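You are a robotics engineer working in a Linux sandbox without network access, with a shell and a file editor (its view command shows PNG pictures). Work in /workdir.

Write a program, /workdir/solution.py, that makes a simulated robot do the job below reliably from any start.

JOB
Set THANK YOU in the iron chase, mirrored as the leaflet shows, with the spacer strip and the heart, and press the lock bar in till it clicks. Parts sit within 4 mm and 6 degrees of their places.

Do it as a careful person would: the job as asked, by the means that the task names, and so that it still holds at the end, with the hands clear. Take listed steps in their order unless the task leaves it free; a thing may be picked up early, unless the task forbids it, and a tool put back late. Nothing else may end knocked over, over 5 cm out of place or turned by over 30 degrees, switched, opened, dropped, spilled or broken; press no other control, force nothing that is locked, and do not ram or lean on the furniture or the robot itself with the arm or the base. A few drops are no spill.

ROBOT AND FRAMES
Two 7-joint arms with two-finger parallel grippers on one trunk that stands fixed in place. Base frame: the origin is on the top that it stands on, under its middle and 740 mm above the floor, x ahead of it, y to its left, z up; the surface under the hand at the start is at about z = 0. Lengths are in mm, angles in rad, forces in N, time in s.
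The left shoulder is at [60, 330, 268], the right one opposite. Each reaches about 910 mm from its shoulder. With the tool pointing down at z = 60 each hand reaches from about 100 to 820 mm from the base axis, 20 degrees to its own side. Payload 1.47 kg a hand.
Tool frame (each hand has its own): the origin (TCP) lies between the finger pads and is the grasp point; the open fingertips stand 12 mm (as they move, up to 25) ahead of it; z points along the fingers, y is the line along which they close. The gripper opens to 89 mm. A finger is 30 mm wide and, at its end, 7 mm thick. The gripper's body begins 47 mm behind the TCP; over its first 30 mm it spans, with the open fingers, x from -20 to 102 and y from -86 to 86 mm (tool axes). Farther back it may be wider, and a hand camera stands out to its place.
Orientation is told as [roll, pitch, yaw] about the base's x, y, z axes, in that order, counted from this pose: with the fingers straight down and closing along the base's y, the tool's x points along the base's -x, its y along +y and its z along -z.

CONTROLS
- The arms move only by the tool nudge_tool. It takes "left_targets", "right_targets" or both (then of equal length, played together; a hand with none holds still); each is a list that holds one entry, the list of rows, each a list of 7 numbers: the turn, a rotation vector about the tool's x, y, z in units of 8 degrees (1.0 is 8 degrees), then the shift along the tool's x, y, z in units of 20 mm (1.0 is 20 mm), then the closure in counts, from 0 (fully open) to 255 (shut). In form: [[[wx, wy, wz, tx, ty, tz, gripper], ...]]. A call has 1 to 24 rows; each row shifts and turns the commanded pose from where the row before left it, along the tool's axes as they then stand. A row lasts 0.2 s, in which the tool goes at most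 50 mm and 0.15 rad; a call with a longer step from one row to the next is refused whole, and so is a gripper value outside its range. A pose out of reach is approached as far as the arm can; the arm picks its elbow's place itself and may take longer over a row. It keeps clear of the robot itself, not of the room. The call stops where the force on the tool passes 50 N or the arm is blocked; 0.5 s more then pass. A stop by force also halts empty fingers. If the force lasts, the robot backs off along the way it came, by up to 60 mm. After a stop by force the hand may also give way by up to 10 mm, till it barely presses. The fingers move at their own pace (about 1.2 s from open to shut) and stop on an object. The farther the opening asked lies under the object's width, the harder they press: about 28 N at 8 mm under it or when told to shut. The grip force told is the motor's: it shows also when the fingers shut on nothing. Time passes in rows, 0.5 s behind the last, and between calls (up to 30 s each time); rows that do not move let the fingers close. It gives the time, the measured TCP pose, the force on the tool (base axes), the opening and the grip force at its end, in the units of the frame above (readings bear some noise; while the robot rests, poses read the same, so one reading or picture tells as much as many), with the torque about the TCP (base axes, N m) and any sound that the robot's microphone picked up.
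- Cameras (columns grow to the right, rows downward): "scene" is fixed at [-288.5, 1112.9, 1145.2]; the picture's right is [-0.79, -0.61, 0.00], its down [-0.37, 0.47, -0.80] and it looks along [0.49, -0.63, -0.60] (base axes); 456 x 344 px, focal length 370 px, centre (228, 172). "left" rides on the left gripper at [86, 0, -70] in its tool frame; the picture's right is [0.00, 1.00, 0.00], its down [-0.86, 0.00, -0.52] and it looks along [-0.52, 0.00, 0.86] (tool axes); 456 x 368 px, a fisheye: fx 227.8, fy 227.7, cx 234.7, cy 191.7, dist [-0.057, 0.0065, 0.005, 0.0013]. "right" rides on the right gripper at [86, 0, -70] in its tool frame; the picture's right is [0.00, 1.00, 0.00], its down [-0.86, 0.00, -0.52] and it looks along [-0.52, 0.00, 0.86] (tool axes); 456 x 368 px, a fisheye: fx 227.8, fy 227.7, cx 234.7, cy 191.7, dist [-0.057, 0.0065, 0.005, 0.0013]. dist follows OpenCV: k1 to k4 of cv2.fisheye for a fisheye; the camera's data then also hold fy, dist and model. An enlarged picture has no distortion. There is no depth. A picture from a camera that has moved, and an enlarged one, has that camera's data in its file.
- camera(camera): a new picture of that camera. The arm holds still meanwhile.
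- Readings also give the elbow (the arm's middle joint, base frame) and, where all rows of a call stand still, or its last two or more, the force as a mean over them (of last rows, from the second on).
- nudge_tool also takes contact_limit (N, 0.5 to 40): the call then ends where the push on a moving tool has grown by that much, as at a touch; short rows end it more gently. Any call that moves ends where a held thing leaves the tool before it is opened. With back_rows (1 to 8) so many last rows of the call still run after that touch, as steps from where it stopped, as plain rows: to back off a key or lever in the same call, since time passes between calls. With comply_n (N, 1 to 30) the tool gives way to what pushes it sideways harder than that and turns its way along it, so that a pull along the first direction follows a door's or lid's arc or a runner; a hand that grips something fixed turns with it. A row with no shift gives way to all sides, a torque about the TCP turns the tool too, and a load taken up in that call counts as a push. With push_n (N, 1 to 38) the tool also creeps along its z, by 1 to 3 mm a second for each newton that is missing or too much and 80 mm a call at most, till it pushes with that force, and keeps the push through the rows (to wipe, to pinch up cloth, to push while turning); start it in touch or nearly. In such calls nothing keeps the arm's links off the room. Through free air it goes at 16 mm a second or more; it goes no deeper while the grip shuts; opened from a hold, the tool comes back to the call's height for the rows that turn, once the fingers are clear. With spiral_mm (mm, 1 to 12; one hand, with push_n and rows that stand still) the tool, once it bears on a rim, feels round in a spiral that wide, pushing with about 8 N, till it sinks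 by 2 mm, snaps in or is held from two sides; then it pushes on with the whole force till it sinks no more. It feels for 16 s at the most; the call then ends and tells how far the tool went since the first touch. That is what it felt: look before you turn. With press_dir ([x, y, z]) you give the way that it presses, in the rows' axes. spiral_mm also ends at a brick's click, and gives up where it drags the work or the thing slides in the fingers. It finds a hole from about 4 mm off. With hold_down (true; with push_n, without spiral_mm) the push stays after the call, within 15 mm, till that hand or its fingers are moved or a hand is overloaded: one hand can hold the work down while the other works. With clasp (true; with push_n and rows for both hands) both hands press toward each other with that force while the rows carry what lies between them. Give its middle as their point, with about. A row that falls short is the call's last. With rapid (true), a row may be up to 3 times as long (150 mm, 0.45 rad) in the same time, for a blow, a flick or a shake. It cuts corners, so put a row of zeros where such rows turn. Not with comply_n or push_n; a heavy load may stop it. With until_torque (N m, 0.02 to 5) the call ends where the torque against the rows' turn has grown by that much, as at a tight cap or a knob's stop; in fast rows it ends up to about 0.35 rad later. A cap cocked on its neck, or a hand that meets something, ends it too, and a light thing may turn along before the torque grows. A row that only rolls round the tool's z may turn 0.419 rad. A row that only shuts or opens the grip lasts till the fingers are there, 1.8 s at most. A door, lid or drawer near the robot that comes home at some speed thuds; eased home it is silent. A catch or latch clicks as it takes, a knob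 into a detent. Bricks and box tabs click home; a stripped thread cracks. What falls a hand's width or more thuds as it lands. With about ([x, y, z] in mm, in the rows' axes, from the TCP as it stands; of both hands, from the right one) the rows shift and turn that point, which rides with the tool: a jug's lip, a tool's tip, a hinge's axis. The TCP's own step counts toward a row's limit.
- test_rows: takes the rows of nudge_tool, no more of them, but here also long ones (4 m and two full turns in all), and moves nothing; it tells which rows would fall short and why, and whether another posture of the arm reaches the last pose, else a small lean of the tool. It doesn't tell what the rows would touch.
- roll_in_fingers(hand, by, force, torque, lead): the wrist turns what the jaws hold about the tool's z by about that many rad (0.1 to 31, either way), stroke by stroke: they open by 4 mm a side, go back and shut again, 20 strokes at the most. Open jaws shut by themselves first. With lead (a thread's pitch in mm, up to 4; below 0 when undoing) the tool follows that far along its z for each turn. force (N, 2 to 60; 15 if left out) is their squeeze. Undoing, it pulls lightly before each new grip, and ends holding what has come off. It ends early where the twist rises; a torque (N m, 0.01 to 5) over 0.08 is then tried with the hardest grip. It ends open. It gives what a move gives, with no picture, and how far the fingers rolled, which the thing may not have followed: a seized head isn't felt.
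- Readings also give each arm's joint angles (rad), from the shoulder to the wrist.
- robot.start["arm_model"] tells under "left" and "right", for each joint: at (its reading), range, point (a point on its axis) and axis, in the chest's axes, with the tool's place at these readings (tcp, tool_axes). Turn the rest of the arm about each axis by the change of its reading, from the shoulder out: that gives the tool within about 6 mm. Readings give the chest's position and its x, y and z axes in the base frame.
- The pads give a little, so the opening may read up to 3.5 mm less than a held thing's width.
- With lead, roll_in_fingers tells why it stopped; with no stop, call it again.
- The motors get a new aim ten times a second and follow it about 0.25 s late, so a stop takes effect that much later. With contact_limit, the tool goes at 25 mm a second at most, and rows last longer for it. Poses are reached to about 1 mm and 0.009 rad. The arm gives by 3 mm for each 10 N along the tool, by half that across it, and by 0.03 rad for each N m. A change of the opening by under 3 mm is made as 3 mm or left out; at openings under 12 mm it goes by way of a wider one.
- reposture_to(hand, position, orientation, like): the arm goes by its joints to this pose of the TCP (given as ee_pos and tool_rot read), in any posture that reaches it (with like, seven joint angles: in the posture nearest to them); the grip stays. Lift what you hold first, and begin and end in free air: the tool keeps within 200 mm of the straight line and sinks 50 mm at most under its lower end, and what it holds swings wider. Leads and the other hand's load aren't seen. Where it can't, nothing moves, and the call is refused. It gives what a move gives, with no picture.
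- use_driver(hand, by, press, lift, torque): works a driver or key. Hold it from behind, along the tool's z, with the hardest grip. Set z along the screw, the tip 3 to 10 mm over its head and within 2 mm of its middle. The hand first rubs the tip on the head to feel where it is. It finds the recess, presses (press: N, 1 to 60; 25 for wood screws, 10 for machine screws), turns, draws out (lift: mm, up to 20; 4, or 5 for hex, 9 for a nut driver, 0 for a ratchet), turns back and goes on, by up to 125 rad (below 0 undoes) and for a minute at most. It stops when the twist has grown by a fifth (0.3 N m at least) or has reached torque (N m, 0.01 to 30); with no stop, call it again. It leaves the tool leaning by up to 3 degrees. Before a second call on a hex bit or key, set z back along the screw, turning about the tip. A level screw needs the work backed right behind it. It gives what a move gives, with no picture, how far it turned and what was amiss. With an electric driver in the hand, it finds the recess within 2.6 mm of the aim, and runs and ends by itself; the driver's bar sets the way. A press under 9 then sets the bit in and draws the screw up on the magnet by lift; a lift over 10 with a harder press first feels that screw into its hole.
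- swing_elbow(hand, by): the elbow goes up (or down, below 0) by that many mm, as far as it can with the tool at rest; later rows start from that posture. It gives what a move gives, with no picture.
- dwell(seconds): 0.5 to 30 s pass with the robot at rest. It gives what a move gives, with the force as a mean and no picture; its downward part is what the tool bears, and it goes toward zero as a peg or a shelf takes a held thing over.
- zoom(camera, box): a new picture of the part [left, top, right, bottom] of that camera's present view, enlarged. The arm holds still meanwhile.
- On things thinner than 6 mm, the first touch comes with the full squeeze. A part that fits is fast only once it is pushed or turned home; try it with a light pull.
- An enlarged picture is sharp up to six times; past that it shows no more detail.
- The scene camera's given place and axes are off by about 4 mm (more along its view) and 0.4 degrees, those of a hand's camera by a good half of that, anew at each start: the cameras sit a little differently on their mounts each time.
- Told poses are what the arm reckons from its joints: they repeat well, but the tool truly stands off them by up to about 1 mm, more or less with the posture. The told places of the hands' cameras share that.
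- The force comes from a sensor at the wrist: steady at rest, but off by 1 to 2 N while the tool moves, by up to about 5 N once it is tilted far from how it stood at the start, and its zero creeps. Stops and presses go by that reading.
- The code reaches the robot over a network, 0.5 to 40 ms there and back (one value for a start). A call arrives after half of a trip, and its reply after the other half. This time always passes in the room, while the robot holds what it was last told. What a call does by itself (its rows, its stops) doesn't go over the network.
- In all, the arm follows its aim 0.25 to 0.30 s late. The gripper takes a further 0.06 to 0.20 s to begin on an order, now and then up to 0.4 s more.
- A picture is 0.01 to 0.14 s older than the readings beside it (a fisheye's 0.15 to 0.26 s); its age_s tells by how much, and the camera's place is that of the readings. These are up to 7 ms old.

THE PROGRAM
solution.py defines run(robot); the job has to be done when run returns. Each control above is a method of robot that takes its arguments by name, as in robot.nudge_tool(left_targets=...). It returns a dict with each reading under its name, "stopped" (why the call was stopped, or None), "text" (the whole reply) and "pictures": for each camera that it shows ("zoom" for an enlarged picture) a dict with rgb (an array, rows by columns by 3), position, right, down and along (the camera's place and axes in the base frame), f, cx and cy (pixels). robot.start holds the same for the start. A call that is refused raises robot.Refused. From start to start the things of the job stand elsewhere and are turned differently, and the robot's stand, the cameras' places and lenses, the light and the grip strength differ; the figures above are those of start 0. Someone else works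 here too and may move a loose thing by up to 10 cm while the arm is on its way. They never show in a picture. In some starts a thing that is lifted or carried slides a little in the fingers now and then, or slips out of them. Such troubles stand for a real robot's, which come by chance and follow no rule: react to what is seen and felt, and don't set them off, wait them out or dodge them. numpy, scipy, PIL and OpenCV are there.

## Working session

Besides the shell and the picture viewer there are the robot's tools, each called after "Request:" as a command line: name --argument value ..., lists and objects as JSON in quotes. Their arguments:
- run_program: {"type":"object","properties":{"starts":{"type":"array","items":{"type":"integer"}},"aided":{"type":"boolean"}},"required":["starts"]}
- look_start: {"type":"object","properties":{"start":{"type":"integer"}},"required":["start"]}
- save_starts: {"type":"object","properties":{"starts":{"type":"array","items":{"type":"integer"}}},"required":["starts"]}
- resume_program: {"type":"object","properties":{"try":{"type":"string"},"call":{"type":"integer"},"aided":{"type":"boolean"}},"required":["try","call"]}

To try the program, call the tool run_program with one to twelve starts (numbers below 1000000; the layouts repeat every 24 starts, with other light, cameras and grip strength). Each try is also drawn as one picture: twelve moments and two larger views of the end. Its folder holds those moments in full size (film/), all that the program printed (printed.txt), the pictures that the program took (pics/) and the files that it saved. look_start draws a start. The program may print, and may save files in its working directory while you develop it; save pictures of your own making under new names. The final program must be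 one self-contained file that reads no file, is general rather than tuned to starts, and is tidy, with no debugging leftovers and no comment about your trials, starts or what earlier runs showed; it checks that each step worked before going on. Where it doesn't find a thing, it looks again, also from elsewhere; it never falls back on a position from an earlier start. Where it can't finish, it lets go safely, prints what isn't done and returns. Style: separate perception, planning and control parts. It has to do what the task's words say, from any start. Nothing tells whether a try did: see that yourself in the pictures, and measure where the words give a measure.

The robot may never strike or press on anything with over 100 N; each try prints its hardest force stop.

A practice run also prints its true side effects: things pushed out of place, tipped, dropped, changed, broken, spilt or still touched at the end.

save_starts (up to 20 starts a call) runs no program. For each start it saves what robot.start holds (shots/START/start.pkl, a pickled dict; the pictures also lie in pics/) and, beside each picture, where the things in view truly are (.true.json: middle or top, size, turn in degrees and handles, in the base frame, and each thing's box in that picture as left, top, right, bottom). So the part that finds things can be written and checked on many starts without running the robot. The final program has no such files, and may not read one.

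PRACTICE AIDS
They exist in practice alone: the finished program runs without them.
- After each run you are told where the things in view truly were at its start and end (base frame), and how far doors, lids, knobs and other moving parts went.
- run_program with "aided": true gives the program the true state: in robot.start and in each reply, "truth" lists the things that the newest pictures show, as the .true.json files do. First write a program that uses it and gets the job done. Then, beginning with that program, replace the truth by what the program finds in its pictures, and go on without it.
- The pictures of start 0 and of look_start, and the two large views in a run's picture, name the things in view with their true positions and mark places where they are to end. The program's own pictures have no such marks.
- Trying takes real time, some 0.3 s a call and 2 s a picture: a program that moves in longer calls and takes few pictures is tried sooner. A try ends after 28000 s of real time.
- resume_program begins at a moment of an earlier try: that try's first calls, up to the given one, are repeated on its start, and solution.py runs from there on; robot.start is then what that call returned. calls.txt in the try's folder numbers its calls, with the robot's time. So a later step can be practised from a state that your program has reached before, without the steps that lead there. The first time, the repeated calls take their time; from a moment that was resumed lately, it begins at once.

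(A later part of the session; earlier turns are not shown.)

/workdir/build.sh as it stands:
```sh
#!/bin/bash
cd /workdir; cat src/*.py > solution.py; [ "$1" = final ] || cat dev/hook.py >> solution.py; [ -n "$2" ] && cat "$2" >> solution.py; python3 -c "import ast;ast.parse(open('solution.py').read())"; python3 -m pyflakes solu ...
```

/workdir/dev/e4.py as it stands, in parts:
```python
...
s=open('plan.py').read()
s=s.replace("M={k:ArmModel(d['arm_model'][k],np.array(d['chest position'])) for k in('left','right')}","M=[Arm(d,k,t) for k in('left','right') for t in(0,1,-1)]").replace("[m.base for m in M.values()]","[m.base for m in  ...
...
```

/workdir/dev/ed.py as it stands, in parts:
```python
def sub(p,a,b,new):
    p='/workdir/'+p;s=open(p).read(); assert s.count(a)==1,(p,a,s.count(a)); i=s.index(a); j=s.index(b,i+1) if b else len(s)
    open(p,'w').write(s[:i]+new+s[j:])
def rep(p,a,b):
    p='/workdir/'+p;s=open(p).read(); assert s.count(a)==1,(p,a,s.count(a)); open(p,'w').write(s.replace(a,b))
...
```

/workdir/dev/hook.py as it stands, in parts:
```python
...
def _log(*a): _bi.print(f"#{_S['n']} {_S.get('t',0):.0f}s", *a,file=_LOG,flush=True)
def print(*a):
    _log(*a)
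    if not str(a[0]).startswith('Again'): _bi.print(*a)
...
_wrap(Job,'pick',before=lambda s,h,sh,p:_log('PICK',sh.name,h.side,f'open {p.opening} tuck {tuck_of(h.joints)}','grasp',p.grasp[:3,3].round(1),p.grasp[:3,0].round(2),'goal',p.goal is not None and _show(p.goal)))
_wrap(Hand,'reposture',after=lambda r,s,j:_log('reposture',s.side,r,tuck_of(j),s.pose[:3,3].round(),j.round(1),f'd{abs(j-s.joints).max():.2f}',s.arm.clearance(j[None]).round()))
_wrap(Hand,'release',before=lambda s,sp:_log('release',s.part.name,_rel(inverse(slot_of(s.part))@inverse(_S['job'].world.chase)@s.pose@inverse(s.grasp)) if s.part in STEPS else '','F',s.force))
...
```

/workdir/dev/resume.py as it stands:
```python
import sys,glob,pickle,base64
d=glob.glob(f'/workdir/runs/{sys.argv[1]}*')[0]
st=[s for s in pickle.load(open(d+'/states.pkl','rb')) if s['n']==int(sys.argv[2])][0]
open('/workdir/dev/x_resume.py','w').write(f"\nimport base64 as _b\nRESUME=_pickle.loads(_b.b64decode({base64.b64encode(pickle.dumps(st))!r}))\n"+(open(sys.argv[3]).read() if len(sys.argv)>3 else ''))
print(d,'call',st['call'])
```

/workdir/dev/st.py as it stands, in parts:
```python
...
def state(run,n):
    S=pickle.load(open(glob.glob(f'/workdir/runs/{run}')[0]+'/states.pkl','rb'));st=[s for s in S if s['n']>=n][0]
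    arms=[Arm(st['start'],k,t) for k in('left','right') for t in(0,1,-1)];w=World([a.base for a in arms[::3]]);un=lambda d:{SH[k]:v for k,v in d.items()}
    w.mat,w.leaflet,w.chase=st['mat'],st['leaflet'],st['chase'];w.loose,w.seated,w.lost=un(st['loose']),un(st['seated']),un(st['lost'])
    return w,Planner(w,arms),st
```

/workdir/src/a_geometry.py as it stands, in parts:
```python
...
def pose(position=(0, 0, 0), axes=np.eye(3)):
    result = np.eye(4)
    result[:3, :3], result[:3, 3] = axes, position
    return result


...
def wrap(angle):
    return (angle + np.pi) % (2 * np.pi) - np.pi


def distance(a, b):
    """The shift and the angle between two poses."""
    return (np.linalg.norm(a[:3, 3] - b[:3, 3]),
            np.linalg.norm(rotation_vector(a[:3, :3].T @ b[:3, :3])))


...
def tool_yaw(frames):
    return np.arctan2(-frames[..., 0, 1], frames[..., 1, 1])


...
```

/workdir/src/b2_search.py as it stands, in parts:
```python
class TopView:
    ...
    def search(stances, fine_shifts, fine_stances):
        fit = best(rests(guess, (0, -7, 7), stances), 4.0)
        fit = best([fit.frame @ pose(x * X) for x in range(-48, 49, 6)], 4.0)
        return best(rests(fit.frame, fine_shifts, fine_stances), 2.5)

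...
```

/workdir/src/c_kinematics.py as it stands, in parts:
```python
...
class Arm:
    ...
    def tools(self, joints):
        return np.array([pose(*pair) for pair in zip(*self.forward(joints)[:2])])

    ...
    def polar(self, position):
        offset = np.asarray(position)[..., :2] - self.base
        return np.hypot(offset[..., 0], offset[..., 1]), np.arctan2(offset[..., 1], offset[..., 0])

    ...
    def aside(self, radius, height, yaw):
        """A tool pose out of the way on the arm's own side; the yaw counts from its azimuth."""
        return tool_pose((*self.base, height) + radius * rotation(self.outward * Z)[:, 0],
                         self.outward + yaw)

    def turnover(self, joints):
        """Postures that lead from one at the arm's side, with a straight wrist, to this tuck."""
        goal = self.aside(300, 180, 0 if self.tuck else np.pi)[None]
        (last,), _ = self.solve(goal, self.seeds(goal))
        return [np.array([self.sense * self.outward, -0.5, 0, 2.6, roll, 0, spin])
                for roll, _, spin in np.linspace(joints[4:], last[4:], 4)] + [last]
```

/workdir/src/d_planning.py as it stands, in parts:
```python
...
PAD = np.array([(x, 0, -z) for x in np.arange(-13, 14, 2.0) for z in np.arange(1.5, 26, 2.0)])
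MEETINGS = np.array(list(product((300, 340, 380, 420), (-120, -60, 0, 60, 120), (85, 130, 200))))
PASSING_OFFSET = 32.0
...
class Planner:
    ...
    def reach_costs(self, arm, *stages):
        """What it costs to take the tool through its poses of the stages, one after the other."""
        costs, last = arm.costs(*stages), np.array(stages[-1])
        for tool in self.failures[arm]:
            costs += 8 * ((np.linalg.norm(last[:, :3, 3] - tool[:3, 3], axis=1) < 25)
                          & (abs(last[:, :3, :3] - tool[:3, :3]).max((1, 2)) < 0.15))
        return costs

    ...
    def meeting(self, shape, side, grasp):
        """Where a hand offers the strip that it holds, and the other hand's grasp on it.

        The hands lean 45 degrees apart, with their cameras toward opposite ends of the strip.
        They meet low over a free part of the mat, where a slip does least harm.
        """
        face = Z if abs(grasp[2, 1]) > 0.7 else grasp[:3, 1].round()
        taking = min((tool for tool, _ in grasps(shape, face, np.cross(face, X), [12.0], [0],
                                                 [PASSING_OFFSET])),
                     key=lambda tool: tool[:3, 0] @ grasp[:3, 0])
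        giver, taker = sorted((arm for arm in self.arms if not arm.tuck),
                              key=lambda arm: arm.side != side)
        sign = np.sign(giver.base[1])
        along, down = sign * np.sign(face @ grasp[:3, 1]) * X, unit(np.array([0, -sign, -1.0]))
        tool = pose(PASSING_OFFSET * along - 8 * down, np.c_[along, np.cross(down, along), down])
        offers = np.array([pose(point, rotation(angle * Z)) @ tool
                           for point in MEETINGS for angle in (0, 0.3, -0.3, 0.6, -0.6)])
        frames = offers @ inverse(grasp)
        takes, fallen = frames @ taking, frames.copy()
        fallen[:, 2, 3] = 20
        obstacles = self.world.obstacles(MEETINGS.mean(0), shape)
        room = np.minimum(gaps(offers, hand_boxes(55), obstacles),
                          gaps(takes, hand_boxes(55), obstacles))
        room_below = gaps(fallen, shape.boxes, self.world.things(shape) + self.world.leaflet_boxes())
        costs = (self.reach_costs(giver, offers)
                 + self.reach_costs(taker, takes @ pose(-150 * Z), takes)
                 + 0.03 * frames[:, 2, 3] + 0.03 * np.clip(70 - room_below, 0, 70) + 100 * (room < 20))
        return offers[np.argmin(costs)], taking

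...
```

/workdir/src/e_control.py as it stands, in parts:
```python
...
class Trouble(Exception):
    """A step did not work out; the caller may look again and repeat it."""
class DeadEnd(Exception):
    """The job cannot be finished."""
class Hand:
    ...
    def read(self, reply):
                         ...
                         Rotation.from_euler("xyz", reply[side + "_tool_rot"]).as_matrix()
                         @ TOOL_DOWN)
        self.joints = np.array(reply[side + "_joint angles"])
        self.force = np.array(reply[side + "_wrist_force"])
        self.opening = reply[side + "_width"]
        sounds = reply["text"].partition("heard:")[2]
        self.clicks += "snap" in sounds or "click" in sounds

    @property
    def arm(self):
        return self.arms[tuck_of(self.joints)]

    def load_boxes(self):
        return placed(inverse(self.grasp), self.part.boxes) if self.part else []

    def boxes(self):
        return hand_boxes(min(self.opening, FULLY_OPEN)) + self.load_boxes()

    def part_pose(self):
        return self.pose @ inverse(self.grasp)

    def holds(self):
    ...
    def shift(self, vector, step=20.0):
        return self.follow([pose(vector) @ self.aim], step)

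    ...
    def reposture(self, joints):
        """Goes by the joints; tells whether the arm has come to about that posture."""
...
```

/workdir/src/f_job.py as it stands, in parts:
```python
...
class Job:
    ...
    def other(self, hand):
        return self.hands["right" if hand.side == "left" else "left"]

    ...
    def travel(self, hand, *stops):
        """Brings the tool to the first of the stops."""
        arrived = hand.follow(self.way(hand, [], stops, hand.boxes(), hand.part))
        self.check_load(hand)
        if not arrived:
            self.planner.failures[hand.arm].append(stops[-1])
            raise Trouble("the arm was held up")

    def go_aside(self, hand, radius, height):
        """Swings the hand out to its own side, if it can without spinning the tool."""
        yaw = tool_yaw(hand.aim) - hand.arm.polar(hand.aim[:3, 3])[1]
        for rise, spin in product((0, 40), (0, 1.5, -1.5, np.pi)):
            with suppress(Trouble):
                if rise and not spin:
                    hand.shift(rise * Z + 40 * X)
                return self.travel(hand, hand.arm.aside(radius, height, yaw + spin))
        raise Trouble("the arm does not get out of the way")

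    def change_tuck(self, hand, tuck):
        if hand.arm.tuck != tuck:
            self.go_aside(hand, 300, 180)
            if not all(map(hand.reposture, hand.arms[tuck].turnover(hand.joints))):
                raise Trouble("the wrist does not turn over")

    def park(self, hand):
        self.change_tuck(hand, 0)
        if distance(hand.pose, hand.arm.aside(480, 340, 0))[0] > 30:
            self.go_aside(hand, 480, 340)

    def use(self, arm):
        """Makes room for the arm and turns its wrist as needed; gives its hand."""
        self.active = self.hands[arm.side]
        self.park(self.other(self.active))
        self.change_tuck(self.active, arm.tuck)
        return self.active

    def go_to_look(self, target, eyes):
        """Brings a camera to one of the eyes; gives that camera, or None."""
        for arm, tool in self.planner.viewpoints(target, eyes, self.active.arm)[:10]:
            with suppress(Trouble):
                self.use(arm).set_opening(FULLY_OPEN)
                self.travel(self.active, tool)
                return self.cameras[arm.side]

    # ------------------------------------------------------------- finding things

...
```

```bash
cd /workdir && sed -n 196,205p runs/026_start141/log.txt | cut -c1-220; sed -n '476,493p' runs/026_start141/calls.txt | cut -c1-200; echo; grep -n -B8 -A8 'offered' runs/026_start132/log.txt | cut -c1-220; grep -c offered runs/026_start*/log.txt; cat dev/st.py
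```

```text
#456 726s measure T True 0.92 (139.6,256.9,20.9 y88.8 T0.1) true(139,256,22.4 y89 T0) vs guess [1.60 1.37 -0.28 r[ 0.3 -0.2 -0. ]]
#456 726s SEATED T misfit 0.04 [-0.00 0.17 -0.28 r[ 0.3 -0.2 -0. ]]
#456 726s STATE lock bar right [-0.4 -0.3  1.7  2.4  0.6  0.6 -0.7]
#463 744s measure lock bar True 0.87 (373.8,427.4,15.9 y23.6 T89.8) true(375,426,16.0 y-156 T90) vs guess [0.74 -0.09 -0.64 r[-179.8   -0.3    0. ]]
#463 744s  plan lock bar left 0 2.0 False
#468 750s measure lock bar True 0.74 (373.9,426.4,15.9 y23.4 T90.0) true(375,426,16.0 y-156 T90) vs guess [-0.33 -0.02 -0.97 r[-0.2  0.2  0.2]]
#469 750s PICK lock bar left open 35.0 tuck 0 grasp [ 32.  -20.6   0. ] [1. 0. 0.] goal False
#479 766s held lock bar 0.75 [-1.89 1.95 0.08 r[-0.  -0.2  1.7]] w20.8
#486 776s offered lock bar 0.84 [3.25 -0.77 -0.70 r[-0.2  0.2 -2.1]]
#492 785s   TEST left hand would fall short: row 17, 18 (row 17: joint 5, 6 at its end (1 is at the shoulder); short by 25.0 mm and 0.052 rad; another posture of the arm reaches the last pose)
476 764.5 s nudge_tool
477 766.1 s nudge_tool
478 766.2 s zoom
479 766.2 s zoom
480 768.2 s nudge_tool
481 768.2 s test_rows
482 773.6 s nudge_tool
483 774.4 s nudge_tool
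484 776.2 s nudge_tool
485 776.2 s zoom
486 776.3 s zoom
487 777.8 s nudge_tool
488 780.0 s nudge_tool
489 781.4 s nudge_tool
490 782.8 s nudge_tool
491 785.2 s nudge_tool
492 785.2 s test_rows
493 785.3 s test_rows

176-#417 694s measure T True 0.94 (197.7,220.0,20.1 y102.4 T1.7) true(198,218,22.4 y103 T0) vs guess [2.02 1.97 -1.66 r[ 1.1 -1.4 -0.1]]
177-#417 694s SEATED T misfit 0.26 [0.42 0.77 -1.66 r[ 1.1 -1.4 -0.1]]
178-#417 694s STATE lock bar left [ 2.7  0.7 -2.4  2.8  0.7  1.2 -2.6]
179-#422 707s measure lock bar True 0.85 (252.3,492.7,16.0 y4.1 T90.2) true(251,493,16.0 y-176 T90) vs guess [0.59 0.03 -0.31 r[-0.2  0.   0.1]]
180-#422 707s  plan lock bar left 0 2.1 False
181-#427 713s measure lock bar True 0.92 (251.1,492.4,16.0 y4.1 T90.0) true(251,493,16.0 y-176 T90) vs guess [-1.24 -0.04 -0.20 r[ 0.2 -0.1 -0.3]]
182-#428 713s PICK lock bar left open 35.0 tuck 0 grasp [ 32.  -20.6   0. ] [1. 0. 0.] goal False
183-#438 729s held lock bar 0.68 [-1.87 0.80 -0.06 r[-0.1  0.   0.9]] w20.8
184:#445 739s offered lock bar 0.68 [1.69 -0.96 0.23 r[ 0.1 -0.3 -0.7]]
185-#451 748s   TEST left hand would fall short: row 9, 10, 11, 12, 13, 14, 15, 16, 17, 18 (row 9: joint 6, 7 at its end (1 is at the shoulder); short by 39.0 mm and 0.087 rad; another posture of the arm reaches the last
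186-#452 748s   TEST left hand would fall short: row 17, 18 (row 17: joint 5, 6 at its end (1 is at the shoulder); short by 17.0 mm and 0.122 rad; another posture of the arm reaches the last pose)
187-#453 748s   TEST left hand would fall short: row 17, 18 (row 17: joint 3, 5, 6 at its end (1 is at the shoulder); short by 36.0 mm and 0.122 rad; another posture of the arm reaches the last pose)
188-#454 748s   TEST left hand would fall short: row 14, 17, 18 (row 14: joint 5, 6 at its end (1 is at the shoulder); short by 9.0 mm and 0.052 rad; another posture of the arm reaches the last pose)
189-#455 748s   TEST left hand would fall short: row 14, 15, 16, 17, 18 (row 14: joint 5, 6 at its end (1 is at the shoulder); short by 30.0 mm and 0.175 rad; another posture of the arm reaches the last pose)
190-#457 750s   TEST left hand would fall short: row 2, 3, 4, 5, 6, 7, 8, 9, 10, 11, 12, 13, 14, 15, 16, 17, 18 (row 2: joint 7 at its end (1 is at the shoulder); short by 50.0 mm and 0.122 rad; another posture of the ar
191-#458 750s   TEST left hand would fall short: row 17, 18 (row 17: joint 5, 6 at its end (1 is at the shoulder); short by 16.0 mm and 0.122 rad; another posture of the arm reaches the last pose)
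192-#459 750s   TEST left hand would fall short: row 17, 18 (row 17: joint 3, 5, 6, 7 at its end (1 is at the shoulder); short by 58.0 mm and 0.209 rad; another posture of the arm reaches the last pose)
runs/026_start121/log.txt:3
runs/026_start122/log.txt:2
runs/026_start124/log.txt:1
runs/026_start132/log.txt:1
runs/026_start141/log.txt:1
runs/026_start143/log.txt:1
runs/026_start148/log.txt:1
from lib import *
SH={**BLOCKS,'spacer':SPACER,'lock bar':LOCK_BAR,'chase':CHASE}
def state(run,n):
    S=pickle.load(open(glob.glob(f'/workdir/runs/{run}')[0]+'/states.pkl','rb'));st=[s for s in S if s['n']>=n][0]
    arms=[Arm(st['start'],k,t) for k in('left','right') for t in(0,1,-1)];w=World([a.base for a in arms[::3]]);un=lambda d:{SH[k]:v for k,v in d.items()}
    w.mat,w.leaflet,w.chase=st['mat'],st['leaflet'],st['chase'];w.loose,w.seated,w.lost=un(st['loose']),un(st['seated']),un(st['lost'])
    return w,Planner(w,arms),st
```

```bash
cd /workdir && python3 - <<'E'
import glob,re,numpy as np
for r in sorted(glob.glob('runs/02[356]_start*')):
    L=open(r+'/log.txt').read().split('\n');out=''
    for l in L:
        m=re.search(r'STATE .* (left|right) \[(.*)\]',l)
        if m:
            j=np.array(m[2].split(),float);c='t' if abs(j[4])>1.57 else ('W' if abs(j[2])>2 else 'w' if abs(j[2])>1.2 else '.')
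            out+=c
        if 'Again: the arm' in l or 'no camera' in l: out+='!'
    print(r[5:],out[:70])
E
cd dev; python3 - <<'E'
from st import *
w,p,st=state('026_start132',417)
a=p.arms[0];print(np.c_[a.middle-a.half_range,a.middle+a.half_range].T.round(2),a.sense,a.outward)
for j in ([-1.27,-.2,0,1.9,0,np.pi-1.7,0],[-1.27,0,0,1.7,0,np.pi-1.7,0],[-1.27,0,0,1.8,0,np.pi-1.8,0]):
    T=a.tools(np.array([j]))[0];print(T[:3,3].round(),a.polar(T[:3,3]))
print(np.array(a.points).round(1))
E
```

```text
023_start100 .w.wwwwwwwwwwwwwwwwwwwwwwwwwww
023_start101 ..w.ww.wwWww.ww
023_start103 ..w.w.w!w!t!.!.www!w!w!w!w!wwww...
023_start104 ..........w..w
023_start106 .....t!.t....W..W
023_start107 ..wW.wwwwww.www.
023_start110 .w.www.wwww!w!wWwwW
025_start100 .....w...w..........................
025_start111 .....wwwwwwwwwwwwww
025_start113 ......W.W.W!w!w!w!w!www!w!w!w!w!w!w!ww
025_start114 ..W.W.W!.!tW.Wwtw.
025_start116 ....!.W.W..W..w.w.
025_start117 W!w!w!w.!w!w!.!w!w....WWWt.WWww
025_start118 ..........www.w
025_start119 .....!.!..w.......Ww.....
026_start121 ..w..w.W.w.w.tw!w.
026_start122 ..w....!......!...w
026_start124 .W.WW.W..wW..
026_start132 ......w...wW!w!w!w!w!w!w!w!w!w!w!w!w!w!w!w!w!w!w!w!w!w!w!w!
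026_start141 Wt....w!.!.w.W..w!w!w!w!w!w!w!w!w!w!w!w!w!w!w!w!w!w!w!w!w!w!w!w!
026_start143 ......w.......w.
026_start148 .wwW!.t....w..tw!.www
[[-3.05 -2.02 -3.05 -0.05 -3.05 -1.66 -3.05]
 [ 3.05  2.06  3.05  3.16  3.05  3.11  3.05]] -1.0 1.27
[184. 730. 352.] (np.float64(418.8672674651209), np.float64(1.269942437380513))
[202. 787. 347.] (np.float64(478.12984306119523), np.float64(1.2699495720723577))
[202. 788. 312.] (np.float64(479.6458305350118), np.float64(1.2699497314568489))
[[  60.1  330.   268.1]
 [  60.1  330.   268.1]
 [  60.1  330.   561.1]
 [ 112.7  330.   561.1]
 [  35.2  330.   903.6]
 [  35.2  330.   903.6]
 [ -40.8  330.  1000.6]]
```

```bash
cd /workdir && cat dev/ed.py && cd dev && python3 - <<'E'
from ed import *
rep(C,'''    def turnover(self, joints):''','''    def plain(self, azimuth, yaw):
        """A posture with the upper arm upright and the tool pointing down from high up."""
        roll = np.clip(wrap(np.pi + self.sense * (azimuth - yaw)), -2.6, 2.6)
        return np.array([self.sense * azimuth, 0, 0, 1.7, 0, np.pi - 1.7, roll])

    def turnover(self, joints):''')
rep(E,'''    def load_boxes(self):''','''    @property
    def wound(self):
        """Near its column an arm may twist its shoulder joints against each other, and stay so."""
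        return not self.arm.tuck and abs(self.joints[2]) > 1.2

    def load_boxes(self):''')
sub(F,'''    def go_aside(self''','''    def change_tuck(''','''    def unwind(self, hand):
        """Goes by the joints to a plain posture: where the arm is, or else nearer to its side."""
        hand.shift(max(250 - hand.pose[2, 3], 0) * Z)
        arm, yaw = hand.arm, tool_yaw(hand.pose)
        for azimuth in np.linspace(arm.polar(hand.pose[:3, 3])[1], arm.outward, 4):
            if hand.pose[2, 3] < 170 or hand.reposture(arm.plain(azimuth, yaw)):
                return

    def go_aside(self, hand, radius, height):
        """Swings the hand out to its own side, if it can without spinning the tool."""
        for loosen in (lambda: None, lambda: hand.shift(40 * (X + Z)), lambda: self.unwind(hand)):
            loosen()
            yaw = tool_yaw(hand.aim) - hand.arm.polar(hand.aim[:3, 3])[1]
            for spin in (0, 1.5, -1.5, np.pi):
                with suppress(Trouble):
                    return self.travel(hand, hand.arm.aside(radius, height, yaw + spin))
        raise Trouble("the arm does not get out of the way")

''')
sub(F,'''    def park(self''','''    def go_to_look(''','''    def park(self, hand):
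        self.change_tuck(hand, 0)
        if distance(hand.pose, hand.arm.aside(480, 340, 0))[0] > 30:
            self.go_aside(hand, 480, 340)
        if hand.wound and not hand.part:
            self.unwind(hand)

    def use(self, arm):
        """Makes room for the arm and gives it the posture that is needed; gives its hand."""
        hand = self.active = self.hands[arm.side]
        try:
            self.park(self.other(hand))
        except Trouble:
            self.park(hand)
            self.park(self.other(hand))
        self.change_tuck(hand, arm.tuck)
        if hand.wound and not hand.part:
            self.park(hand)
        return hand

''')
rep(D,'''(self.reach_costs(giver, offers)
''','''(self.reach_costs(giver, offers, offers @ pose(-150 * Z))
''')
rep(D,'product((300, 340, 380, 420), (-120','product((340, 380, 420), (-120')
E
cd .. && python3 dev/resume.py 026_start132 417 && ./build.sh dev dev/x_resume.py
```

```text
def sub(p,a,b,new):
    p='/workdir/'+p;s=open(p).read(); assert s.count(a)==1,(p,a,s.count(a)); i=s.index(a); j=s.index(b,i+1) if b else len(s)
    open(p,'w').write(s[:i]+new+s[j:])
def rep(p,a,b):
    p='/workdir/'+p;s=open(p).read(); assert s.count(a)==1,(p,a,s.count(a)); open(p,'w').write(s.replace(a,b))
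A,B1,B2,C,D,E,F=['src/'+n+'.py' for n in('a_geometry','b1_fitting','b2_search','c_kinematics','d_planning','e_control','f_job')];H='dev/hook.py'
/workdir/runs/026_start132 call 417
2579 solution.py
```

Request:
resume_program --try "026_start132" --call 417 --aided true

```text
start 132: the program ran to its end; ended at 937 s after 144 calls; force stops 0; side effects: none; picture: runs/027_start132/film.png
truly, at the start (base frame, mm): iron chase middle [244.0, 169.0, 18.0], turned 103.0 degrees; letter t block middle [195.0, 426.0, 17.0], turned -119.0 degrees; letter h block middle [378.0, -18.0, 20.0], turned -166.0 degrees; letter a block middle [345.0, 308.0, 20.0], turned 8.0 degrees; letter n block middle [310.0, 23.0, 20.0], turned 31.0 degrees; letter k block middle [194.0, 347.0, 17.0], turned 44.0 degrees; letter y block middle [494.0, 282.0, 20.0], turned -129.0 degrees; letter o block middle [251.0, 579.0, 20.0], turned 105.0 degrees; letter u block middle [176.0, -135.0, 15.0], turned 60.0 degrees; heart block middle [483.0, -79.0, 20.0], turned -129.0 degrees; spacer strip middle [417.0, 361.0, 17.0], turned 10.0 degrees; lock bar middle [251.0, 493.0, 16.0], turned -176.0 degrees; green work mat middle [354.0, 149.0, 4.0], turned -90.0 degrees; receipt printer plug middle [820.0, -20.0, 186.0], turned 90.0 degrees; outlet box middle [820.0, -20.0, 172.0], turned 90.0 degrees; letter l block middle [356.0, 509.0, 20.0], turned -100.0 degrees
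truly, at the end (base frame, mm): iron chase middle [243.0, 170.0, 18.0], turned 103.0 degrees; letter t block middle [198.0, 218.0, 24.0], turned 103.0 degrees; letter h block middle [204.0, 191.0, 24.0], turned -77.0 degrees; letter a block middle [210.0, 163.0, 24.0], turned 103.0 degrees; letter n block middle [216.0, 134.0, 24.0], turned 103.0 degrees; letter k block middle [223.0, 107.0, 24.0], turned 103.0 degrees; letter y block middle [248.0, 228.0, 24.0], turned 103.0 degrees; letter o block middle [254.0, 200.0, 24.0], turned 103.0 degrees; letter u block middle [260.0, 171.0, 24.0], turned 103.0 degrees; heart block middle [269.0, 132.0, 24.0], turned 103.0 degrees; spacer strip middle [235.0, 169.0, 21.0], turned -77.0 degrees; lock bar middle [289.0, 180.0, 23.0], turned -77.0 degrees
THANK YOU is set and locked.
```

```bash
cd /workdir && grep -vE 'SEATED|True 0.9' runs/027_start132/log.txt | cut -c1-170 | head -50
```

```text
#417 0s STATE lock bar left [ 2.7  0.7 -2.4  2.8  0.7  1.2 -2.6]
#419 702s reposture right True 0 [ 205. -786.  347.] [-1.3  0.   0.   1.7  0.   1.4  0.5] d0.12 [176.]
#424 713s reposture left False 0 [204. 786. 347.] [-1.3  0.   0.   1.7  0.   1.4 -1.9] d2.70 [281.]
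#425 717s reposture left False 0 [203. 786. 347.] [-1.3  0.   0.   1.7  0.   1.4 -1.9] d2.70 [281.]
#426 721s reposture left False 0 [203. 787. 347.] [-1.3  0.   0.   1.7  0.   1.4 -1.9] d2.70 [281.]
#427 724s reposture left False 0 [202. 786. 347.] [-1.3  0.   0.   1.7  0.   1.4 -1.9] d2.70 [281.]
#431 730s measure lock bar True 0.89 (252.3,493.0,16.1 y4.0 T90.2) true(251,493,16.0 y-176 T90) vs guess [0.58 -0.05 -0.04 r[-0.2  0.1  0.1]]
#431 730s  plan lock bar left 0 2.1 False
#435 739s reposture left False 0 [202. 786. 348.] [-1.3  0.   0.   1.7  0.   1.4  0.7] d1.97 [281.]
#436 742s reposture left False 0 [202. 786. 347.] [-1.3  0.   0.   1.7  0.   1.4  0.7] d1.97 [281.]
#437 745s reposture left False 0 [202. 786. 347.] [-1.3  0.   0.   1.7  0.   1.4  0.7] d1.97 [281.]
#438 748s reposture left False 0 [202. 786. 347.] [-1.3  0.   0.   1.7  0.   1.4  0.7] d1.97 [281.]
#444 754s PICK lock bar left open 35.0 tuck 0 grasp [ 32.  -20.6   0. ] [1. 0. 0.] goal False
#454 769s held lock bar 0.70 [-0.11 -1.65 -0.57 r[ 0.   0.1 -0.6]] w20.8
#461 780s offered lock bar 0.81 [2.05 1.66 -1.11 r[-0.6 -1.   0.7]]
#474 804s held lock bar 0.91 [-1.77 1.58 3.05 r[0.  0.5 0.2]] w15.6
#476 808s release lock bar [-195.10 -45.51 -3.44 r[  -0.3   -0.4 -102.8]] F [-1.2 -0.5  1. ]
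#478 811s STATE lock bar right [-0.4  0.3  1.3  2.3 -0.5  0.8 -1.9]
#478 811s  plan lock bar right 0 0.6 False
#483 824s reposture right True 0 [ 206. -786.  347.] [-1.3  0.   0.   1.7  0.   1.4 -2.3] d0.15 [176.]
#490 833s PICK lock bar right open 30.0 tuck 0 grasp [ 0.   0.  28.1] [-1.  0.  0.] goal False
#500 851s held lock bar 0.90 [0.12 1.08 0.19 r[-0.1 -0.7  0.1]] w16.0
#502 851s chase hover 0.82 (242.5,169.6,17.4 y102.6 T0.2) true(243,169,18.0 y103 T0) [-0.76 2.02 0.06 r[ 0.  -0.   0.2]]
#504 854s  sink True to 17.0 False (array([-0.9, -4.4, 17.1]), array([-0., -0., -0.]))
#505 858s  slide touch False (array([-0.7,  2.6, 18.2]), array([ 3.,  0., -0.]))
#507 860s  sink True to 11.3 False (array([-0.8,  1.4, 13.3]), array([4., 1., 1.]))
#507 860s release lock bar [-0.76 1.44 13.30 r[-0.3 -0.4  0.2]] F [4.5 1.4 1.4]
#519 887s chase above 0.79 (243.7,169.7,17.3 y102.7 T0.6) true(243,169,18.0 y103 T0) [-0.18 -1.16 -0.11 r[-0.4  0.   0.1]]
#521 887s measure lock bar True 0.83 (289.4,180.9,22.8 y102.6 T0.6) true(289,180,24.0 y-78 T0) vs guess [0.82 0.52 -0.07 r[ 0.1 -0.2 -0.1]]
#521 887s STATE lock bar right [-0.1  0.5  1.2  2.1 -0.3  0.8 -1.1]
#527 899s chase hover 0.83 (242.0,170.1,17.8 y102.9 T0.6) true(243,169,18.0 y103 T0) [0.79 1.50 0.43 r[ 0.  -0.   0.2]]
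#539 916s   ! nudge_ heard: snap [-4.4, -12.6, 25.8]
#539 916s press True [ -4.4 -12.6  25.8]
#540 918s   short right [12.58  0.  ] [288. 180.  99.] [ 0.9  0.5  0.3  1.8 -0.2  0.9  2.6] [-0.2 -0.5  0.6]
#545 925s chase above 0.95 (242.9,169.2,17.0 y102.8 T0.3) true(243,170,18.0 y103 T0) [-1.15 -0.63 -0.81 r[ 0.4  0.  -0.1]]
#558 925s measure lock bar True 0.81 (288.9,179.8,22.2 y102.8 T0.2) true(289,180,23.0 y-77 T0) vs guess [0.20 0.04 0.03 r[ 0.1 -0.1  0.1]]
#558 925s THANK YOU is set and locked.
#561 937s real 930 cpu 11
```

```bash
cd /workdir && cat src/a_geometry.py
```

```text
"""Sets THANK YOU, mirrored, in the iron chase and presses the lock bar home.

Lengths are in mm, angles in rad, poses are 4 x 4 matrices.  The file has five
parts: geometry and models, perception, planning, control, and the job itself.
"""
from collections import Counter
from contextlib import suppress
from copy import copy
from dataclasses import dataclass, field, replace
from functools import cache
from itertools import product

import cv2
import numpy as np
from scipy.spatial.transform import Rotation

# =============================================================================
# Geometry and models
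# =============================================================================

X, Y, Z = np.eye(3)
TOOL_DOWN = np.diag([-1.0, 1.0, -1.0])
CORNERS = np.array([(x, y, z) for x in (-1, 1) for y in (-1, 1) for z in (-1, 1)], float)


def rotation(vector):
    return cv2.Rodrigues(np.asarray(vector, float))[0]


def rotation_vector(matrix):
    return Rotation.from_matrix(matrix).as_rotvec()


def pose(position=(0, 0, 0), axes=np.eye(3)):
    result = np.eye(4)
    result[:3, :3], result[:3, 3] = axes, position
    return result


def turn(vector):
    return pose(axes=rotation(vector))


def inverse(frame):
    return pose(-frame[:3, :3].T @ frame[:3, 3], frame[:3, :3].T)


def apply(frame, points):
    return np.asarray(points, float) @ frame[:3, :3].T + frame[:3, 3]


def unit(vectors):
    return vectors / (np.linalg.norm(vectors, axis=-1, keepdims=True) + 1e-12)


def wrap(angle):
    return (angle + np.pi) % (2 * np.pi) - np.pi


def distance(a, b):
    """The shift and the angle between two poses."""
    return (np.linalg.norm(a[:3, 3] - b[:3, 3]),
            np.linalg.norm(rotation_vector(a[:3, :3].T @ b[:3, :3])))


def tool_pose(position, yaw, pitch=0.0):
    """Fingers down; at yaw 0 the camera is on the robot's side of the hand."""
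    return pose(position, rotation(yaw * Z) @ rotation(pitch * Y) @ TOOL_DOWN)


def tool_yaw(frames):
    return np.arctan2(-frames[..., 0, 1], frames[..., 1, 1])


def heading(frame):
    return np.arctan2(frame[1, 0], frame[0, 0])


def upper_axis(frame):
    """Which of a frame's own six directions points up most."""
    k = np.argmax(abs(frame[2, :3]))
    return np.eye(3)[k] * np.sign(frame[2, k])


def raised(frame, height):
    return pose(max(height - frame[2, 3], 0) * Z) @ frame


def box(low, high):
    """A box is a pose and half its size."""
    return pose((np.array(low) + high) / 2), abs(np.array(high) - low) / 2


def placed(frame, boxes):
    return [(frame @ middle, half) for middle, half in boxes]


def grown(boxes, margin):
    return [(middle, half + margin) for middle, half in boxes]


def gaps(frames, boxes, obstacles):
    """For each frame, how far the boxes that ride on it stay from the obstacles, at least."""
    moving = np.array(frames)[:, None] @ np.array([middle for middle, _ in boxes])
    fixed = np.array([middle for middle, _ in obstacles])
    a, b = (np.array([half for _, half in group]) for group in (boxes, obstacles))
    offset = fixed[:, :3, 3] - moving[:, :, None, :3, 3]
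    result = np.linalg.norm(offset, axis=3) - np.linalg.norm(a, axis=1)[:, None]
    result -= np.linalg.norm(b, axis=1)
    i, j, k = np.nonzero(result < 30)
    first, second = moving[i, j, :3, :3].transpose(0, 2, 1), fixed[k, :3, :3].transpose(0, 2, 1)
    axes = unit(np.concatenate([first, second, np.cross(
        first[:, :, None], second[:, None]).reshape(-1, 9, 3) + 1e-6], 1)).transpose(0, 2, 1)
    result[i, j, k] = (abs(offset[i, j, k, None] @ axes) - a[j, None] @ abs(first @ axes)
                       - b[k, None] @ abs(second @ axes)).max((1, 2), initial=-np.inf)
    return result.min((1, 2))


def arc(x, y, radius, first, last, steps=8):
    angles = np.radians(np.linspace(first, last, steps + 1))
    return [(x + radius * np.cos(a), y + radius * np.sin(a)) for a in angles]


def heart_outline():
    t = np.linspace(2 * np.pi, 0, 28, endpoint=False)
    height = 13 * np.cos(t) - 5 * np.cos(2 * t) - 2 * np.cos(3 * t) - np.cos(4 * t)
    return list(zip(17.1 * np.sin(t) ** 3, 1.15 * height + 2.5))


def rectangle(x0, y0, x1, y1):
    return [(x0, y0), (x1, y0), (x1, y1), (x0, y1)]


@dataclass(eq=False)
class Shape:
    """A box about its middle (x wide, y toward the head, z up).

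    The face outlines, counter-clockwise and holes clockwise, stand `relief` above it.
    A `reversible` part looks the same when it is turned end for end.
    """
    name: str
    size: tuple
    face: list = field(default_factory=list)
    relief: float = 0.0
    reversible: bool = False
    bevel: float = 0.6

    def __post_init__(self):
        self.half = np.array(self.size) / 2
        self.face = [np.array(outline, float) for outline in self.face]
        self.boxes = [box(-self.half, self.half)]
        if self.relief:
            x, y, z = self.half - (2, 2.5, 0)
            self.boxes.append(box((-x, -y, z), (x, y, z + self.relief)))

    def corners(self, frame, margin=0.0):
        return apply(frame, CORNERS * (self.half + margin))


def block(name, width, *face, reversible=False):
    return Shape(name, (width, 42.0, 20.0), list(face), 3.3, reversible)


BLOCKS = {shape.name: shape for shape in (
    block("T", 27.0, [(-11.5, 18.5), (-11.5, 12.3), (-3.2, 12.3), (-3.2, -18.5), (3.2, -18.5),
                      (3.2, 12.3), (11.5, 12.3), (11.5, 18.5)]),
    block("H", 28.0, [(-12, 18.5), (-12, -18.5), (-5.8, -18.5), (-5.8, -3.1), (5.8, -3.1),
                      (5.8, -18.5), (12, -18.5), (12, 18.5), (5.8, 18.5), (5.8, 3.1),
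                      (-5.8, 3.1), (-5.8, 18.5)], reversible=True),
    block("A", 30.0, [(-3.55, 18.5), (-13.15, -18.5), (-6.25, -18.5), (-4.2, -10.6), (4.2, -10.6),
                      (6.25, -18.5), (13.15, -18.5), (3.55, 18.5)],
          [(0, 5.4), (2.75, -5.1), (-2.75, -5.1)]),
    block("N", 29.0, [(-12.5, 18.5), (-12.5, -18.5), (-5.4, -18.5), (6.3, 5.3), (6.3, -18.5),
                      (12.5, -18.5), (12.5, 18.5), (5.4, 18.5), (-6.3, -5.3), (-6.3, 18.5)],
          reversible=True),
    block("K", 26.0, [(-11, 18.5), (-1.6, 1.6), (-11, -18.5), (-4.3, -18.5), (2.2, -4.7),
                      (4.8, -4.7), (4.8, -18.5), (11, -18.5), (11, 18.5), (4.8, 18.5), (4.8, 3),
                      (-4.4, 18.5)]),
    block("Y", 28.5, [(-12.25, 18.5), (-3.3, -1.8), (-3.3, -18.5), (3.3, -18.5), (3.3, -1.8),
                      (12.25, 18.5), (5.5, 18.5), (0, 6.3), (-5.5, 18.5)]),
    block("O", 30.5, arc(0, 5.25, 13.25, 0, 180) + arc(0, -5.25, 13.25, 180, 360),
          arc(0, 5.25, 7.05, 180, 0) + arc(0, -5.25, 7.05, 360, 180), reversible=True),
    block("U", 27.5, [(-11.75, 18.5)] + arc(0, -6.75, 11.75, 180, 360)
          + [(11.75, 18.5), (5.55, 18.5)] + arc(0, -6.75, 5.55, 360, 180) + [(-5.55, 18.5)]),
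    block("heart", 53.5, heart_outline(), arc(21.45, 0, 2.5, 0, 315, 7),
          arc(-21.45, 0, 2.5, 0, 315, 7)),
    block("L", 22.5, [(3.05, 18.5), (3.05, -12.3), (-9.25, -12.3), (-9.25, -18.5),
                      (9.25, -18.5), (9.25, 18.5)]),
    block("E", 24.5, [(-10.25, 18.5), (-10.25, 12.3), (4.05, 12.3), (4.05, 3.1), (-7, 3.1),
                      (-7, -3.1), (4.05, -3.1), (4.05, -12.3), (-10.25, -12.3), (-10.25, -18.5),
                      (10.25, -18.5), (10.25, 18.5)]),
)}
SPACER = Shape("spacer", (140.0, 9.0, 18.0), reversible=True)
LOCK_BAR = Shape("lock bar", (138.0, 16.0, 21.0),
                 [rectangle(20, -2, 60, 2), rectangle(-60, -2, -20, 2)], reversible=True, bevel=2.0)
CHASE = Shape("chase", (168.0, 136.0, 19.0), [rectangle(-26.4, 57, 26.4, 66.8)])
STRIPS = (SPACER, LOCK_BAR)

BED = np.array([71.15, 55.15])          # half the room inside the chase
BED_Z = 4.0 - CHASE.half[2]             # its floor, from the chase's middle
RIM_HEIGHT = 15.0                       # over the floor
RIM_BEVEL = 0.3
MAT_TOP = 8.0
LEAFLET_WIDTH = 420.0
TABLE = box((-900, -1200, -50), (1200, 1200, 0))
# The leaflet's steps: lines from the head to the foot, each from right to left (mirrored).
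LINES = ([BLOCKS[name] for name in "THANK"], [SPACER],
         [BLOCKS[name] for name in ("Y", "O", "U", "heart")], [LOCK_BAR])
STEPS = [shape for line in LINES for shape in line]
# What room is left in the full chase, along a line and across the lines.
PLAY = 2 * BED - (SPACER.size[0], sum(line[0].size[1] for line in LINES))

FINGER_HALF_WIDTH = 15.0
FINGER_THICKNESS = 7.0
FULLY_OPEN = 88.8
CAMERA_IN_TOOL = pose((86, 0, -70), np.array([[0, -0.857, -0.515], [1, 0, 0], [0, -0.515, 0.857]]))


def fingertip(opening):
    """How far the fingertips stand ahead of the TCP; their links swing on an arc."""
    return np.sqrt(55.0 ** 2 - (opening / 2 - 8.5) ** 2) - 30.4


def finger_boxes(opening):
    inner, tip, x = opening / 2, fingertip(opening), FINGER_HALF_WIDTH
    boxes = []
    for sign in (1, -1):
        boxes += [box((-x, sign * inner, tip - 17), (x, sign * (inner + FINGER_THICKNESS), tip)),
                  box((-x, sign * inner, tip - 42), (x, sign * (inner + 14), tip - 17)),
                  box((-19, sign * inner, -47), (19, sign * (inner + 36), tip - 38))]
    return boxes


def hand_boxes(opening):
    """The fingers, and with a little to spare the gripper's body, the camera and the wrist."""
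    width = max(opening / 2 + 44, 58)
    return finger_boxes(opening) + [box((-23, -width, -80), (23, width, -44)),
                                    box((0, -45, -110), (105, 45, -44)),
                                    box((-50, -58, -260), (50, 58, -77))]


def lying(shape, up):
    """A part's pose on the plane z = 0 with its side `up` on top."""
    return pose((shape.half @ abs(up) + shape.relief * (up[2] < 0)) * Z,
                rotation(np.cross(up, Z) * np.pi / 2 if up[2] > -1 else np.pi * X))


def neighbours(shape):
    """The parts to the right of a part in its line, and the lines above it."""
    k = [shape in line for line in LINES].index(True)
    return LINES[k][:LINES[k].index(shape)], LINES[:k]


def slot_of(shape):
    """A part's place in the chase, with all parts pushed to the head and to the right."""
    before, above = neighbours(shape)
    x = BED[0] - sum(other.size[0] for other in before) - shape.half[0] if shape.relief else 0.0
    y = BED[1] - sum(line[0].size[1] for line in above) - shape.half[1]
    return pose((x, y, BED_Z + shape.half[2]))


def chase_boxes():
    x, y, z = CHASE.half
    return [box((-x, -y, -z), (x, y, BED_Z))] + [
        wall for sign in (1, -1) for wall in (box((sign * BED[0], -y, -z), (sign * x, y, z)),
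                                              box((-x, sign * BED[1], -z), (x, sign * y, z)))]


def nearest_twin(shape, frame, reference):
    """Of the poses in which a part looks the same, the one nearest the reference."""
    axes = np.eye(3) if not shape.face else [Z] if shape.reversible else []
    return min([frame] + [frame @ turn(np.pi * axis) for axis in axes],
               key=lambda twin: distance(twin, reference)[1])
```

```bash
cd /workdir && sed -i "s/s.pose\[:3,3\].round(),j.round(1),f'd/s.pose[:3,3].round(),j.round(1),s.joints.round(1),f'd/" dev/hook.py && cat > dev/x_unwind.py <<'E'
def _jr(s):
    h=s.hands['left']
    s.go_aside(h,480,340); _log('J',h.joints.round(2))
    for j2 in (0.3,-0.3,0):
        j=h.arm.plain(h.arm.outward,tool_yaw(h.pose)); j[1]=j2; j[3]-=j2
        h.reposture(j); _log(h.reply['text'][-300:].replace('\n',' | '))
        if not h.wound: break
    if h.wound:
        j=h.arm.plain(h.arm.outward,tool_yaw(h.pose))
        for q in np.linspace(h.joints,j,5)[1:]: h.reposture(q)
    raise DeadEnd('x')
Job.run=_jr
E
cat dev/x_resume.py dev/x_unwind.py > /tmp/x.py && ./build.sh dev /tmp/x.py
```

```text
2591 solution.py
```

Request:
resume_program --try "026_start132" --call 417

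```text
start 132: the program ran to its end; ended at 714 s after 8 calls; force stops 0; side effects: none; picture: runs/028_start132/film.png
truly, at the start (base frame, mm): iron chase middle [244.0, 169.0, 18.0], turned 103.0 degrees; letter t block middle [195.0, 426.0, 17.0], turned -119.0 degrees; letter h block middle [378.0, -18.0, 20.0], turned -166.0 degrees; letter a block middle [345.0, 308.0, 20.0], turned 8.0 degrees; letter n block middle [310.0, 23.0, 20.0], turned 31.0 degrees; letter k block middle [194.0, 347.0, 17.0], turned 44.0 degrees; letter y block middle [494.0, 282.0, 20.0], turned -129.0 degrees; letter o block middle [251.0, 579.0, 20.0], turned 105.0 degrees; letter u block middle [176.0, -135.0, 15.0], turned 60.0 degrees; heart block middle [483.0, -79.0, 20.0], turned -129.0 degrees; spacer strip middle [417.0, 361.0, 17.0], turned 10.0 degrees; lock bar middle [251.0, 493.0, 16.0], turned -176.0 degrees; green work mat middle [354.0, 149.0, 4.0], turned -90.0 degrees; receipt printer plug middle [820.0, -20.0, 186.0], turned 90.0 degrees; outlet box middle [820.0, -20.0, 172.0], turned 90.0 degrees; letter l block middle [356.0, 509.0, 20.0], turned -100.0 degrees
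truly, at the end (base frame, mm): iron chase middle [243.0, 169.0, 18.0], turned 103.0 degrees; letter t block middle [198.0, 218.0, 24.0], turned 103.0 degrees; letter h block middle [204.0, 191.0, 24.0], turned -77.0 degrees; letter a block middle [210.0, 163.0, 24.0], turned 103.0 degrees; letter n block middle [216.0, 134.0, 24.0], turned 103.0 degrees; letter k block middle [222.0, 106.0, 24.0], turned 103.0 degrees; letter y block middle [248.0, 228.0, 24.0], turned 103.0 degrees; letter o block middle [255.0, 200.0, 24.0], turned 103.0 degrees; letter u block middle [260.0, 171.0, 24.0], turned 103.0 degrees; heart block middle [269.0, 131.0, 24.0], turned 103.0 degrees; spacer strip middle [235.0, 168.0, 21.0], turned -77.0 degrees; lock bar middle [251.0, 493.0, 16.0], turned -176.0 degrees
Not done: lock bar, the click; x.
```

```bash
cd /workdir && cut -c1-330 runs/028_start132/log.txt
```

```text
#420 704s J [ 1.45 -0.01 -2.72  1.71 -0.    1.42 -1.9 ]
#421 708s reposture left True 0 [227. 867. 318.] [-1.3  0.3  0.   1.4  0.   1.4 -1.9] [-1.2  0.3 -0.   1.4  0.   1.4 -1.9] d0.04 [278.]
#421 708s : [-0.2, -0.3, 0.2] | right_torque: [0.05, -0.03, 0.01] | right_width: 88.4 | right_finger_force: 0.2 | right_joint angles: [-2.485, 0.86, 1.88, 1.641, -0.826, 1.766, 1.108] | right_elbow: [-77.2, -498.9, 471.0] | chest position: [0.1, -0.0, 268.1] | chest axes: [[1.0, 0.0, 0.0], [0.0, 1.0, 0.0], [0.0, 0.0, 1.0]]
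#421 708s Not done: lock bar, the click; x.
#425 714s reposture right True 0 [ 204. -786.  347.] [-1.3  0.   0.   1.7  0.   1.4  0.5] [-1.4  0.   0.2  1.7 -0.   1.4  0.5] d0.18 [176.]
#425 714s real 12 cpu 0
```

```bash
cd /workdir/dev && python3 - <<'E'
from ed import *
rep(C,'''"""A posture with the upper arm upright and the tool pointing down from high up."""''','''"""A posture with the elbow on top and the tool pointing down from high up."""''')
rep(C,'''azimuth, 0, 0, 1.7, 0, np.pi - 1.7, roll])''','''azimuth, -0.3, 0, 2.0, 0, np.pi - 1.7, roll])''')
rep(E,'abs(self.joints[2]) > 1.2','abs(self.joints[2]) > 2.0')
rep(F,'''        if hand.wound and not hand.part:
            self.unwind(hand)

    def use(''','''
    def use(''')
rep(F,'''        if hand.wound and not hand.part:
            self.park(hand)
        return hand''','''        if hand.wound and not hand.part:
            self.unwind(hand)
        return hand''')
E
cd .. && ./build.sh dev dev/x_resume.py
```

```text
2577 solution.py
```

Request:
resume_program --try "026_start132" --call 417

```text
start 132: the program ran to its end; ended at 901 s after 150 calls; force stops 0; side effects: none; picture: runs/029_start132/film.png
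truly, at the start (base frame, mm): iron chase middle [244.0, 169.0, 18.0], turned 103.0 degrees; letter t block middle [195.0, 426.0, 17.0], turned -119.0 degrees; letter h block middle [378.0, -18.0, 20.0], turned -166.0 degrees; letter a block middle [345.0, 308.0, 20.0], turned 8.0 degrees; letter n block middle [310.0, 23.0, 20.0], turned 31.0 degrees; letter k block middle [194.0, 347.0, 17.0], turned 44.0 degrees; letter y block middle [494.0, 282.0, 20.0], turned -129.0 degrees; letter o block middle [251.0, 579.0, 20.0], turned 105.0 degrees; letter u block middle [176.0, -135.0, 15.0], turned 60.0 degrees; heart block middle [483.0, -79.0, 20.0], turned -129.0 degrees; spacer strip middle [417.0, 361.0, 17.0], turned 10.0 degrees; lock bar middle [251.0, 493.0, 16.0], turned -176.0 degrees; green work mat middle [354.0, 149.0, 4.0], turned -90.0 degrees; receipt printer plug middle [820.0, -20.0, 186.0], turned 90.0 degrees; outlet box middle [820.0, -20.0, 172.0], turned 90.0 degrees; letter l block middle [356.0, 509.0, 20.0], turned -100.0 degrees
truly, at the end (base frame, mm): iron chase middle [243.0, 169.0, 18.0], turned 103.0 degrees; letter t block middle [197.0, 218.0, 24.0], turned 103.0 degrees; letter h block middle [203.0, 191.0, 24.0], turned -77.0 degrees; letter a block middle [210.0, 163.0, 24.0], turned 103.0 degrees; letter n block middle [216.0, 134.0, 24.0], turned 103.0 degrees; letter k block middle [222.0, 106.0, 24.0], turned 103.0 degrees; letter y block middle [247.0, 228.0, 24.0], turned 103.0 degrees; letter o block middle [254.0, 199.0, 24.0], turned 103.0 degrees; letter u block middle [260.0, 170.0, 24.0], turned 103.0 degrees; heart block middle [269.0, 131.0, 24.0], turned 103.0 degrees; spacer strip middle [235.0, 168.0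, 21.0], turned -77.0 degrees; lock bar middle [289.0, 180.0, 23.0], turned -77.0 degrees
THANK YOU is set and locked.
```

```bash
cd /workdir && grep -vE 'SEATED|True 0.9' runs/029_start132/log.txt | cut -c1-170 | head -24; python3 dev/resume.py 026_start141 512 && ./build.sh dev dev/x_resume.py
```

```text
#417 0s STATE lock bar left [ 2.7  0.7 -2.4  2.8  0.7  1.2 -2.6]
#419 704s reposture left True 0 [410. 159. 349.] [ 0.5 -0.3  0.   2.   0.   1.4 -1.9] [ 0.5 -0.3 -0.   2.  -0.   1.4 -1.9] d0.01 [262.]
#424 713s measure lock bar True 0.88 (252.4,492.8,16.0 y4.1 T90.2) true(375,-1,19.0 y180 T0) vs guess [0.66 0.01 -0.21 r[-0.2  0.   0. ]]
#424 713s  plan lock bar left 0 2.1 False
#430 719s PICK lock bar left open 35.0 tuck 0 grasp [ 32.  -20.6   0. ] [1. 0. 0.] goal False
#440 734s held lock bar 0.82 [0.92 -1.05 -0.18 r[ 0.1  0.2 -0.4]] w20.8
#447 745s offered lock bar 0.76 [3.06 2.12 -1.60 r[-1.  -1.1  0.7]]
#456 764s reposture left True 0 [263. 762. 353.] [-1.3 -0.5  0.   2.6 -1.   0.  -0.7] [-1.2 -0.5 -0.   2.6 -1.   0.  -0.7] d0.02 [146.]
#457 766s reposture left True 0 [249. 777. 370.] [-1.3 -0.5  0.   2.6 -0.7  0.  -0.4] [-1.3 -0.5 -0.   2.6 -0.7  0.  -0.4] d0.02 [154.]
#458 767s reposture left True 0 [230. 790. 381.] [-1.3 -0.5  0.   2.6 -0.3  0.  -0.2] [-1.3 -0.5  0.   2.6 -0.3  0.  -0.2] d0.01 [163.]
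#459 768s reposture left True 0 [205. 799. 385.] [-1.3 -0.5  0.   2.6 -0.   0.  -0. ] [-1.2 -0.5 -0.   2.6 -0.1  0.   0.1] d0.09 [174.]
#460 770s reposture left True 0 [149. 616. 180.] [-1.3 -0.5 -0.   2.7 -0.   1.  -0. ] [-1.2 -0.5 -0.   2.7 -0.   1.   0. ] d0.04 [151.]
#467 780s held lock bar 0.94 [-2.17 1.14 3.75 r[0.1 0.5 0.2]] w15.6
#469 785s release lock bar [-194.75 -45.48 -3.66 r[  -0.    -0.2 -102.5]] F [ 0.1 -0.1  0.6]
#471 788s STATE lock bar right [-0.5  1.4  1.7  2.2 -1.4  1.6 -1.4]
#471 788s  plan lock bar right 0 0.6 False
#476 792s measure lock bar True 0.84 (375.9,0.2,18.6 y-0.0 T0.7) true(375,-1,19.0 y180 T0) vs guess [0.42 -0.11 -0.62 r[-0.1 -0.4 -0. ]]
#477 792s PICK lock bar right open 30.0 tuck 0 grasp [ 0.   0.  28.1] [-1.  0.  0.] goal False
#486 805s held lock bar 0.88 [0.22 1.19 -0.43 r[-0.1 -0.4  0.1]] w16.0
#488 805s chase hover 0.78 (242.6,170.1,17.7 y102.7 T0.2) true(243,169,18.0 y103 T0) [-0.32 1.80 0.31 r[ 0.  -0.   0.3]]
#490 808s  sink True to 17.0 False (array([ 0. , -4.1, 17.6]), array([-0., -0., -0.]))
#491 811s  slide touch False (array([-0. ,  2.3, 18. ]), array([3., 0., 0.]))
#493 814s  sink False to 10.3 True (array([ 0.1,  1.7, 16.9]), array([2., 1., 0.]))
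#497 816s held lock bar 0.91 [0.25 -0.18 0.38 r[-0.1  0.2  0. ]] w16.0
/workdir/runs/026_start141 call 512
2577 solution.py
```

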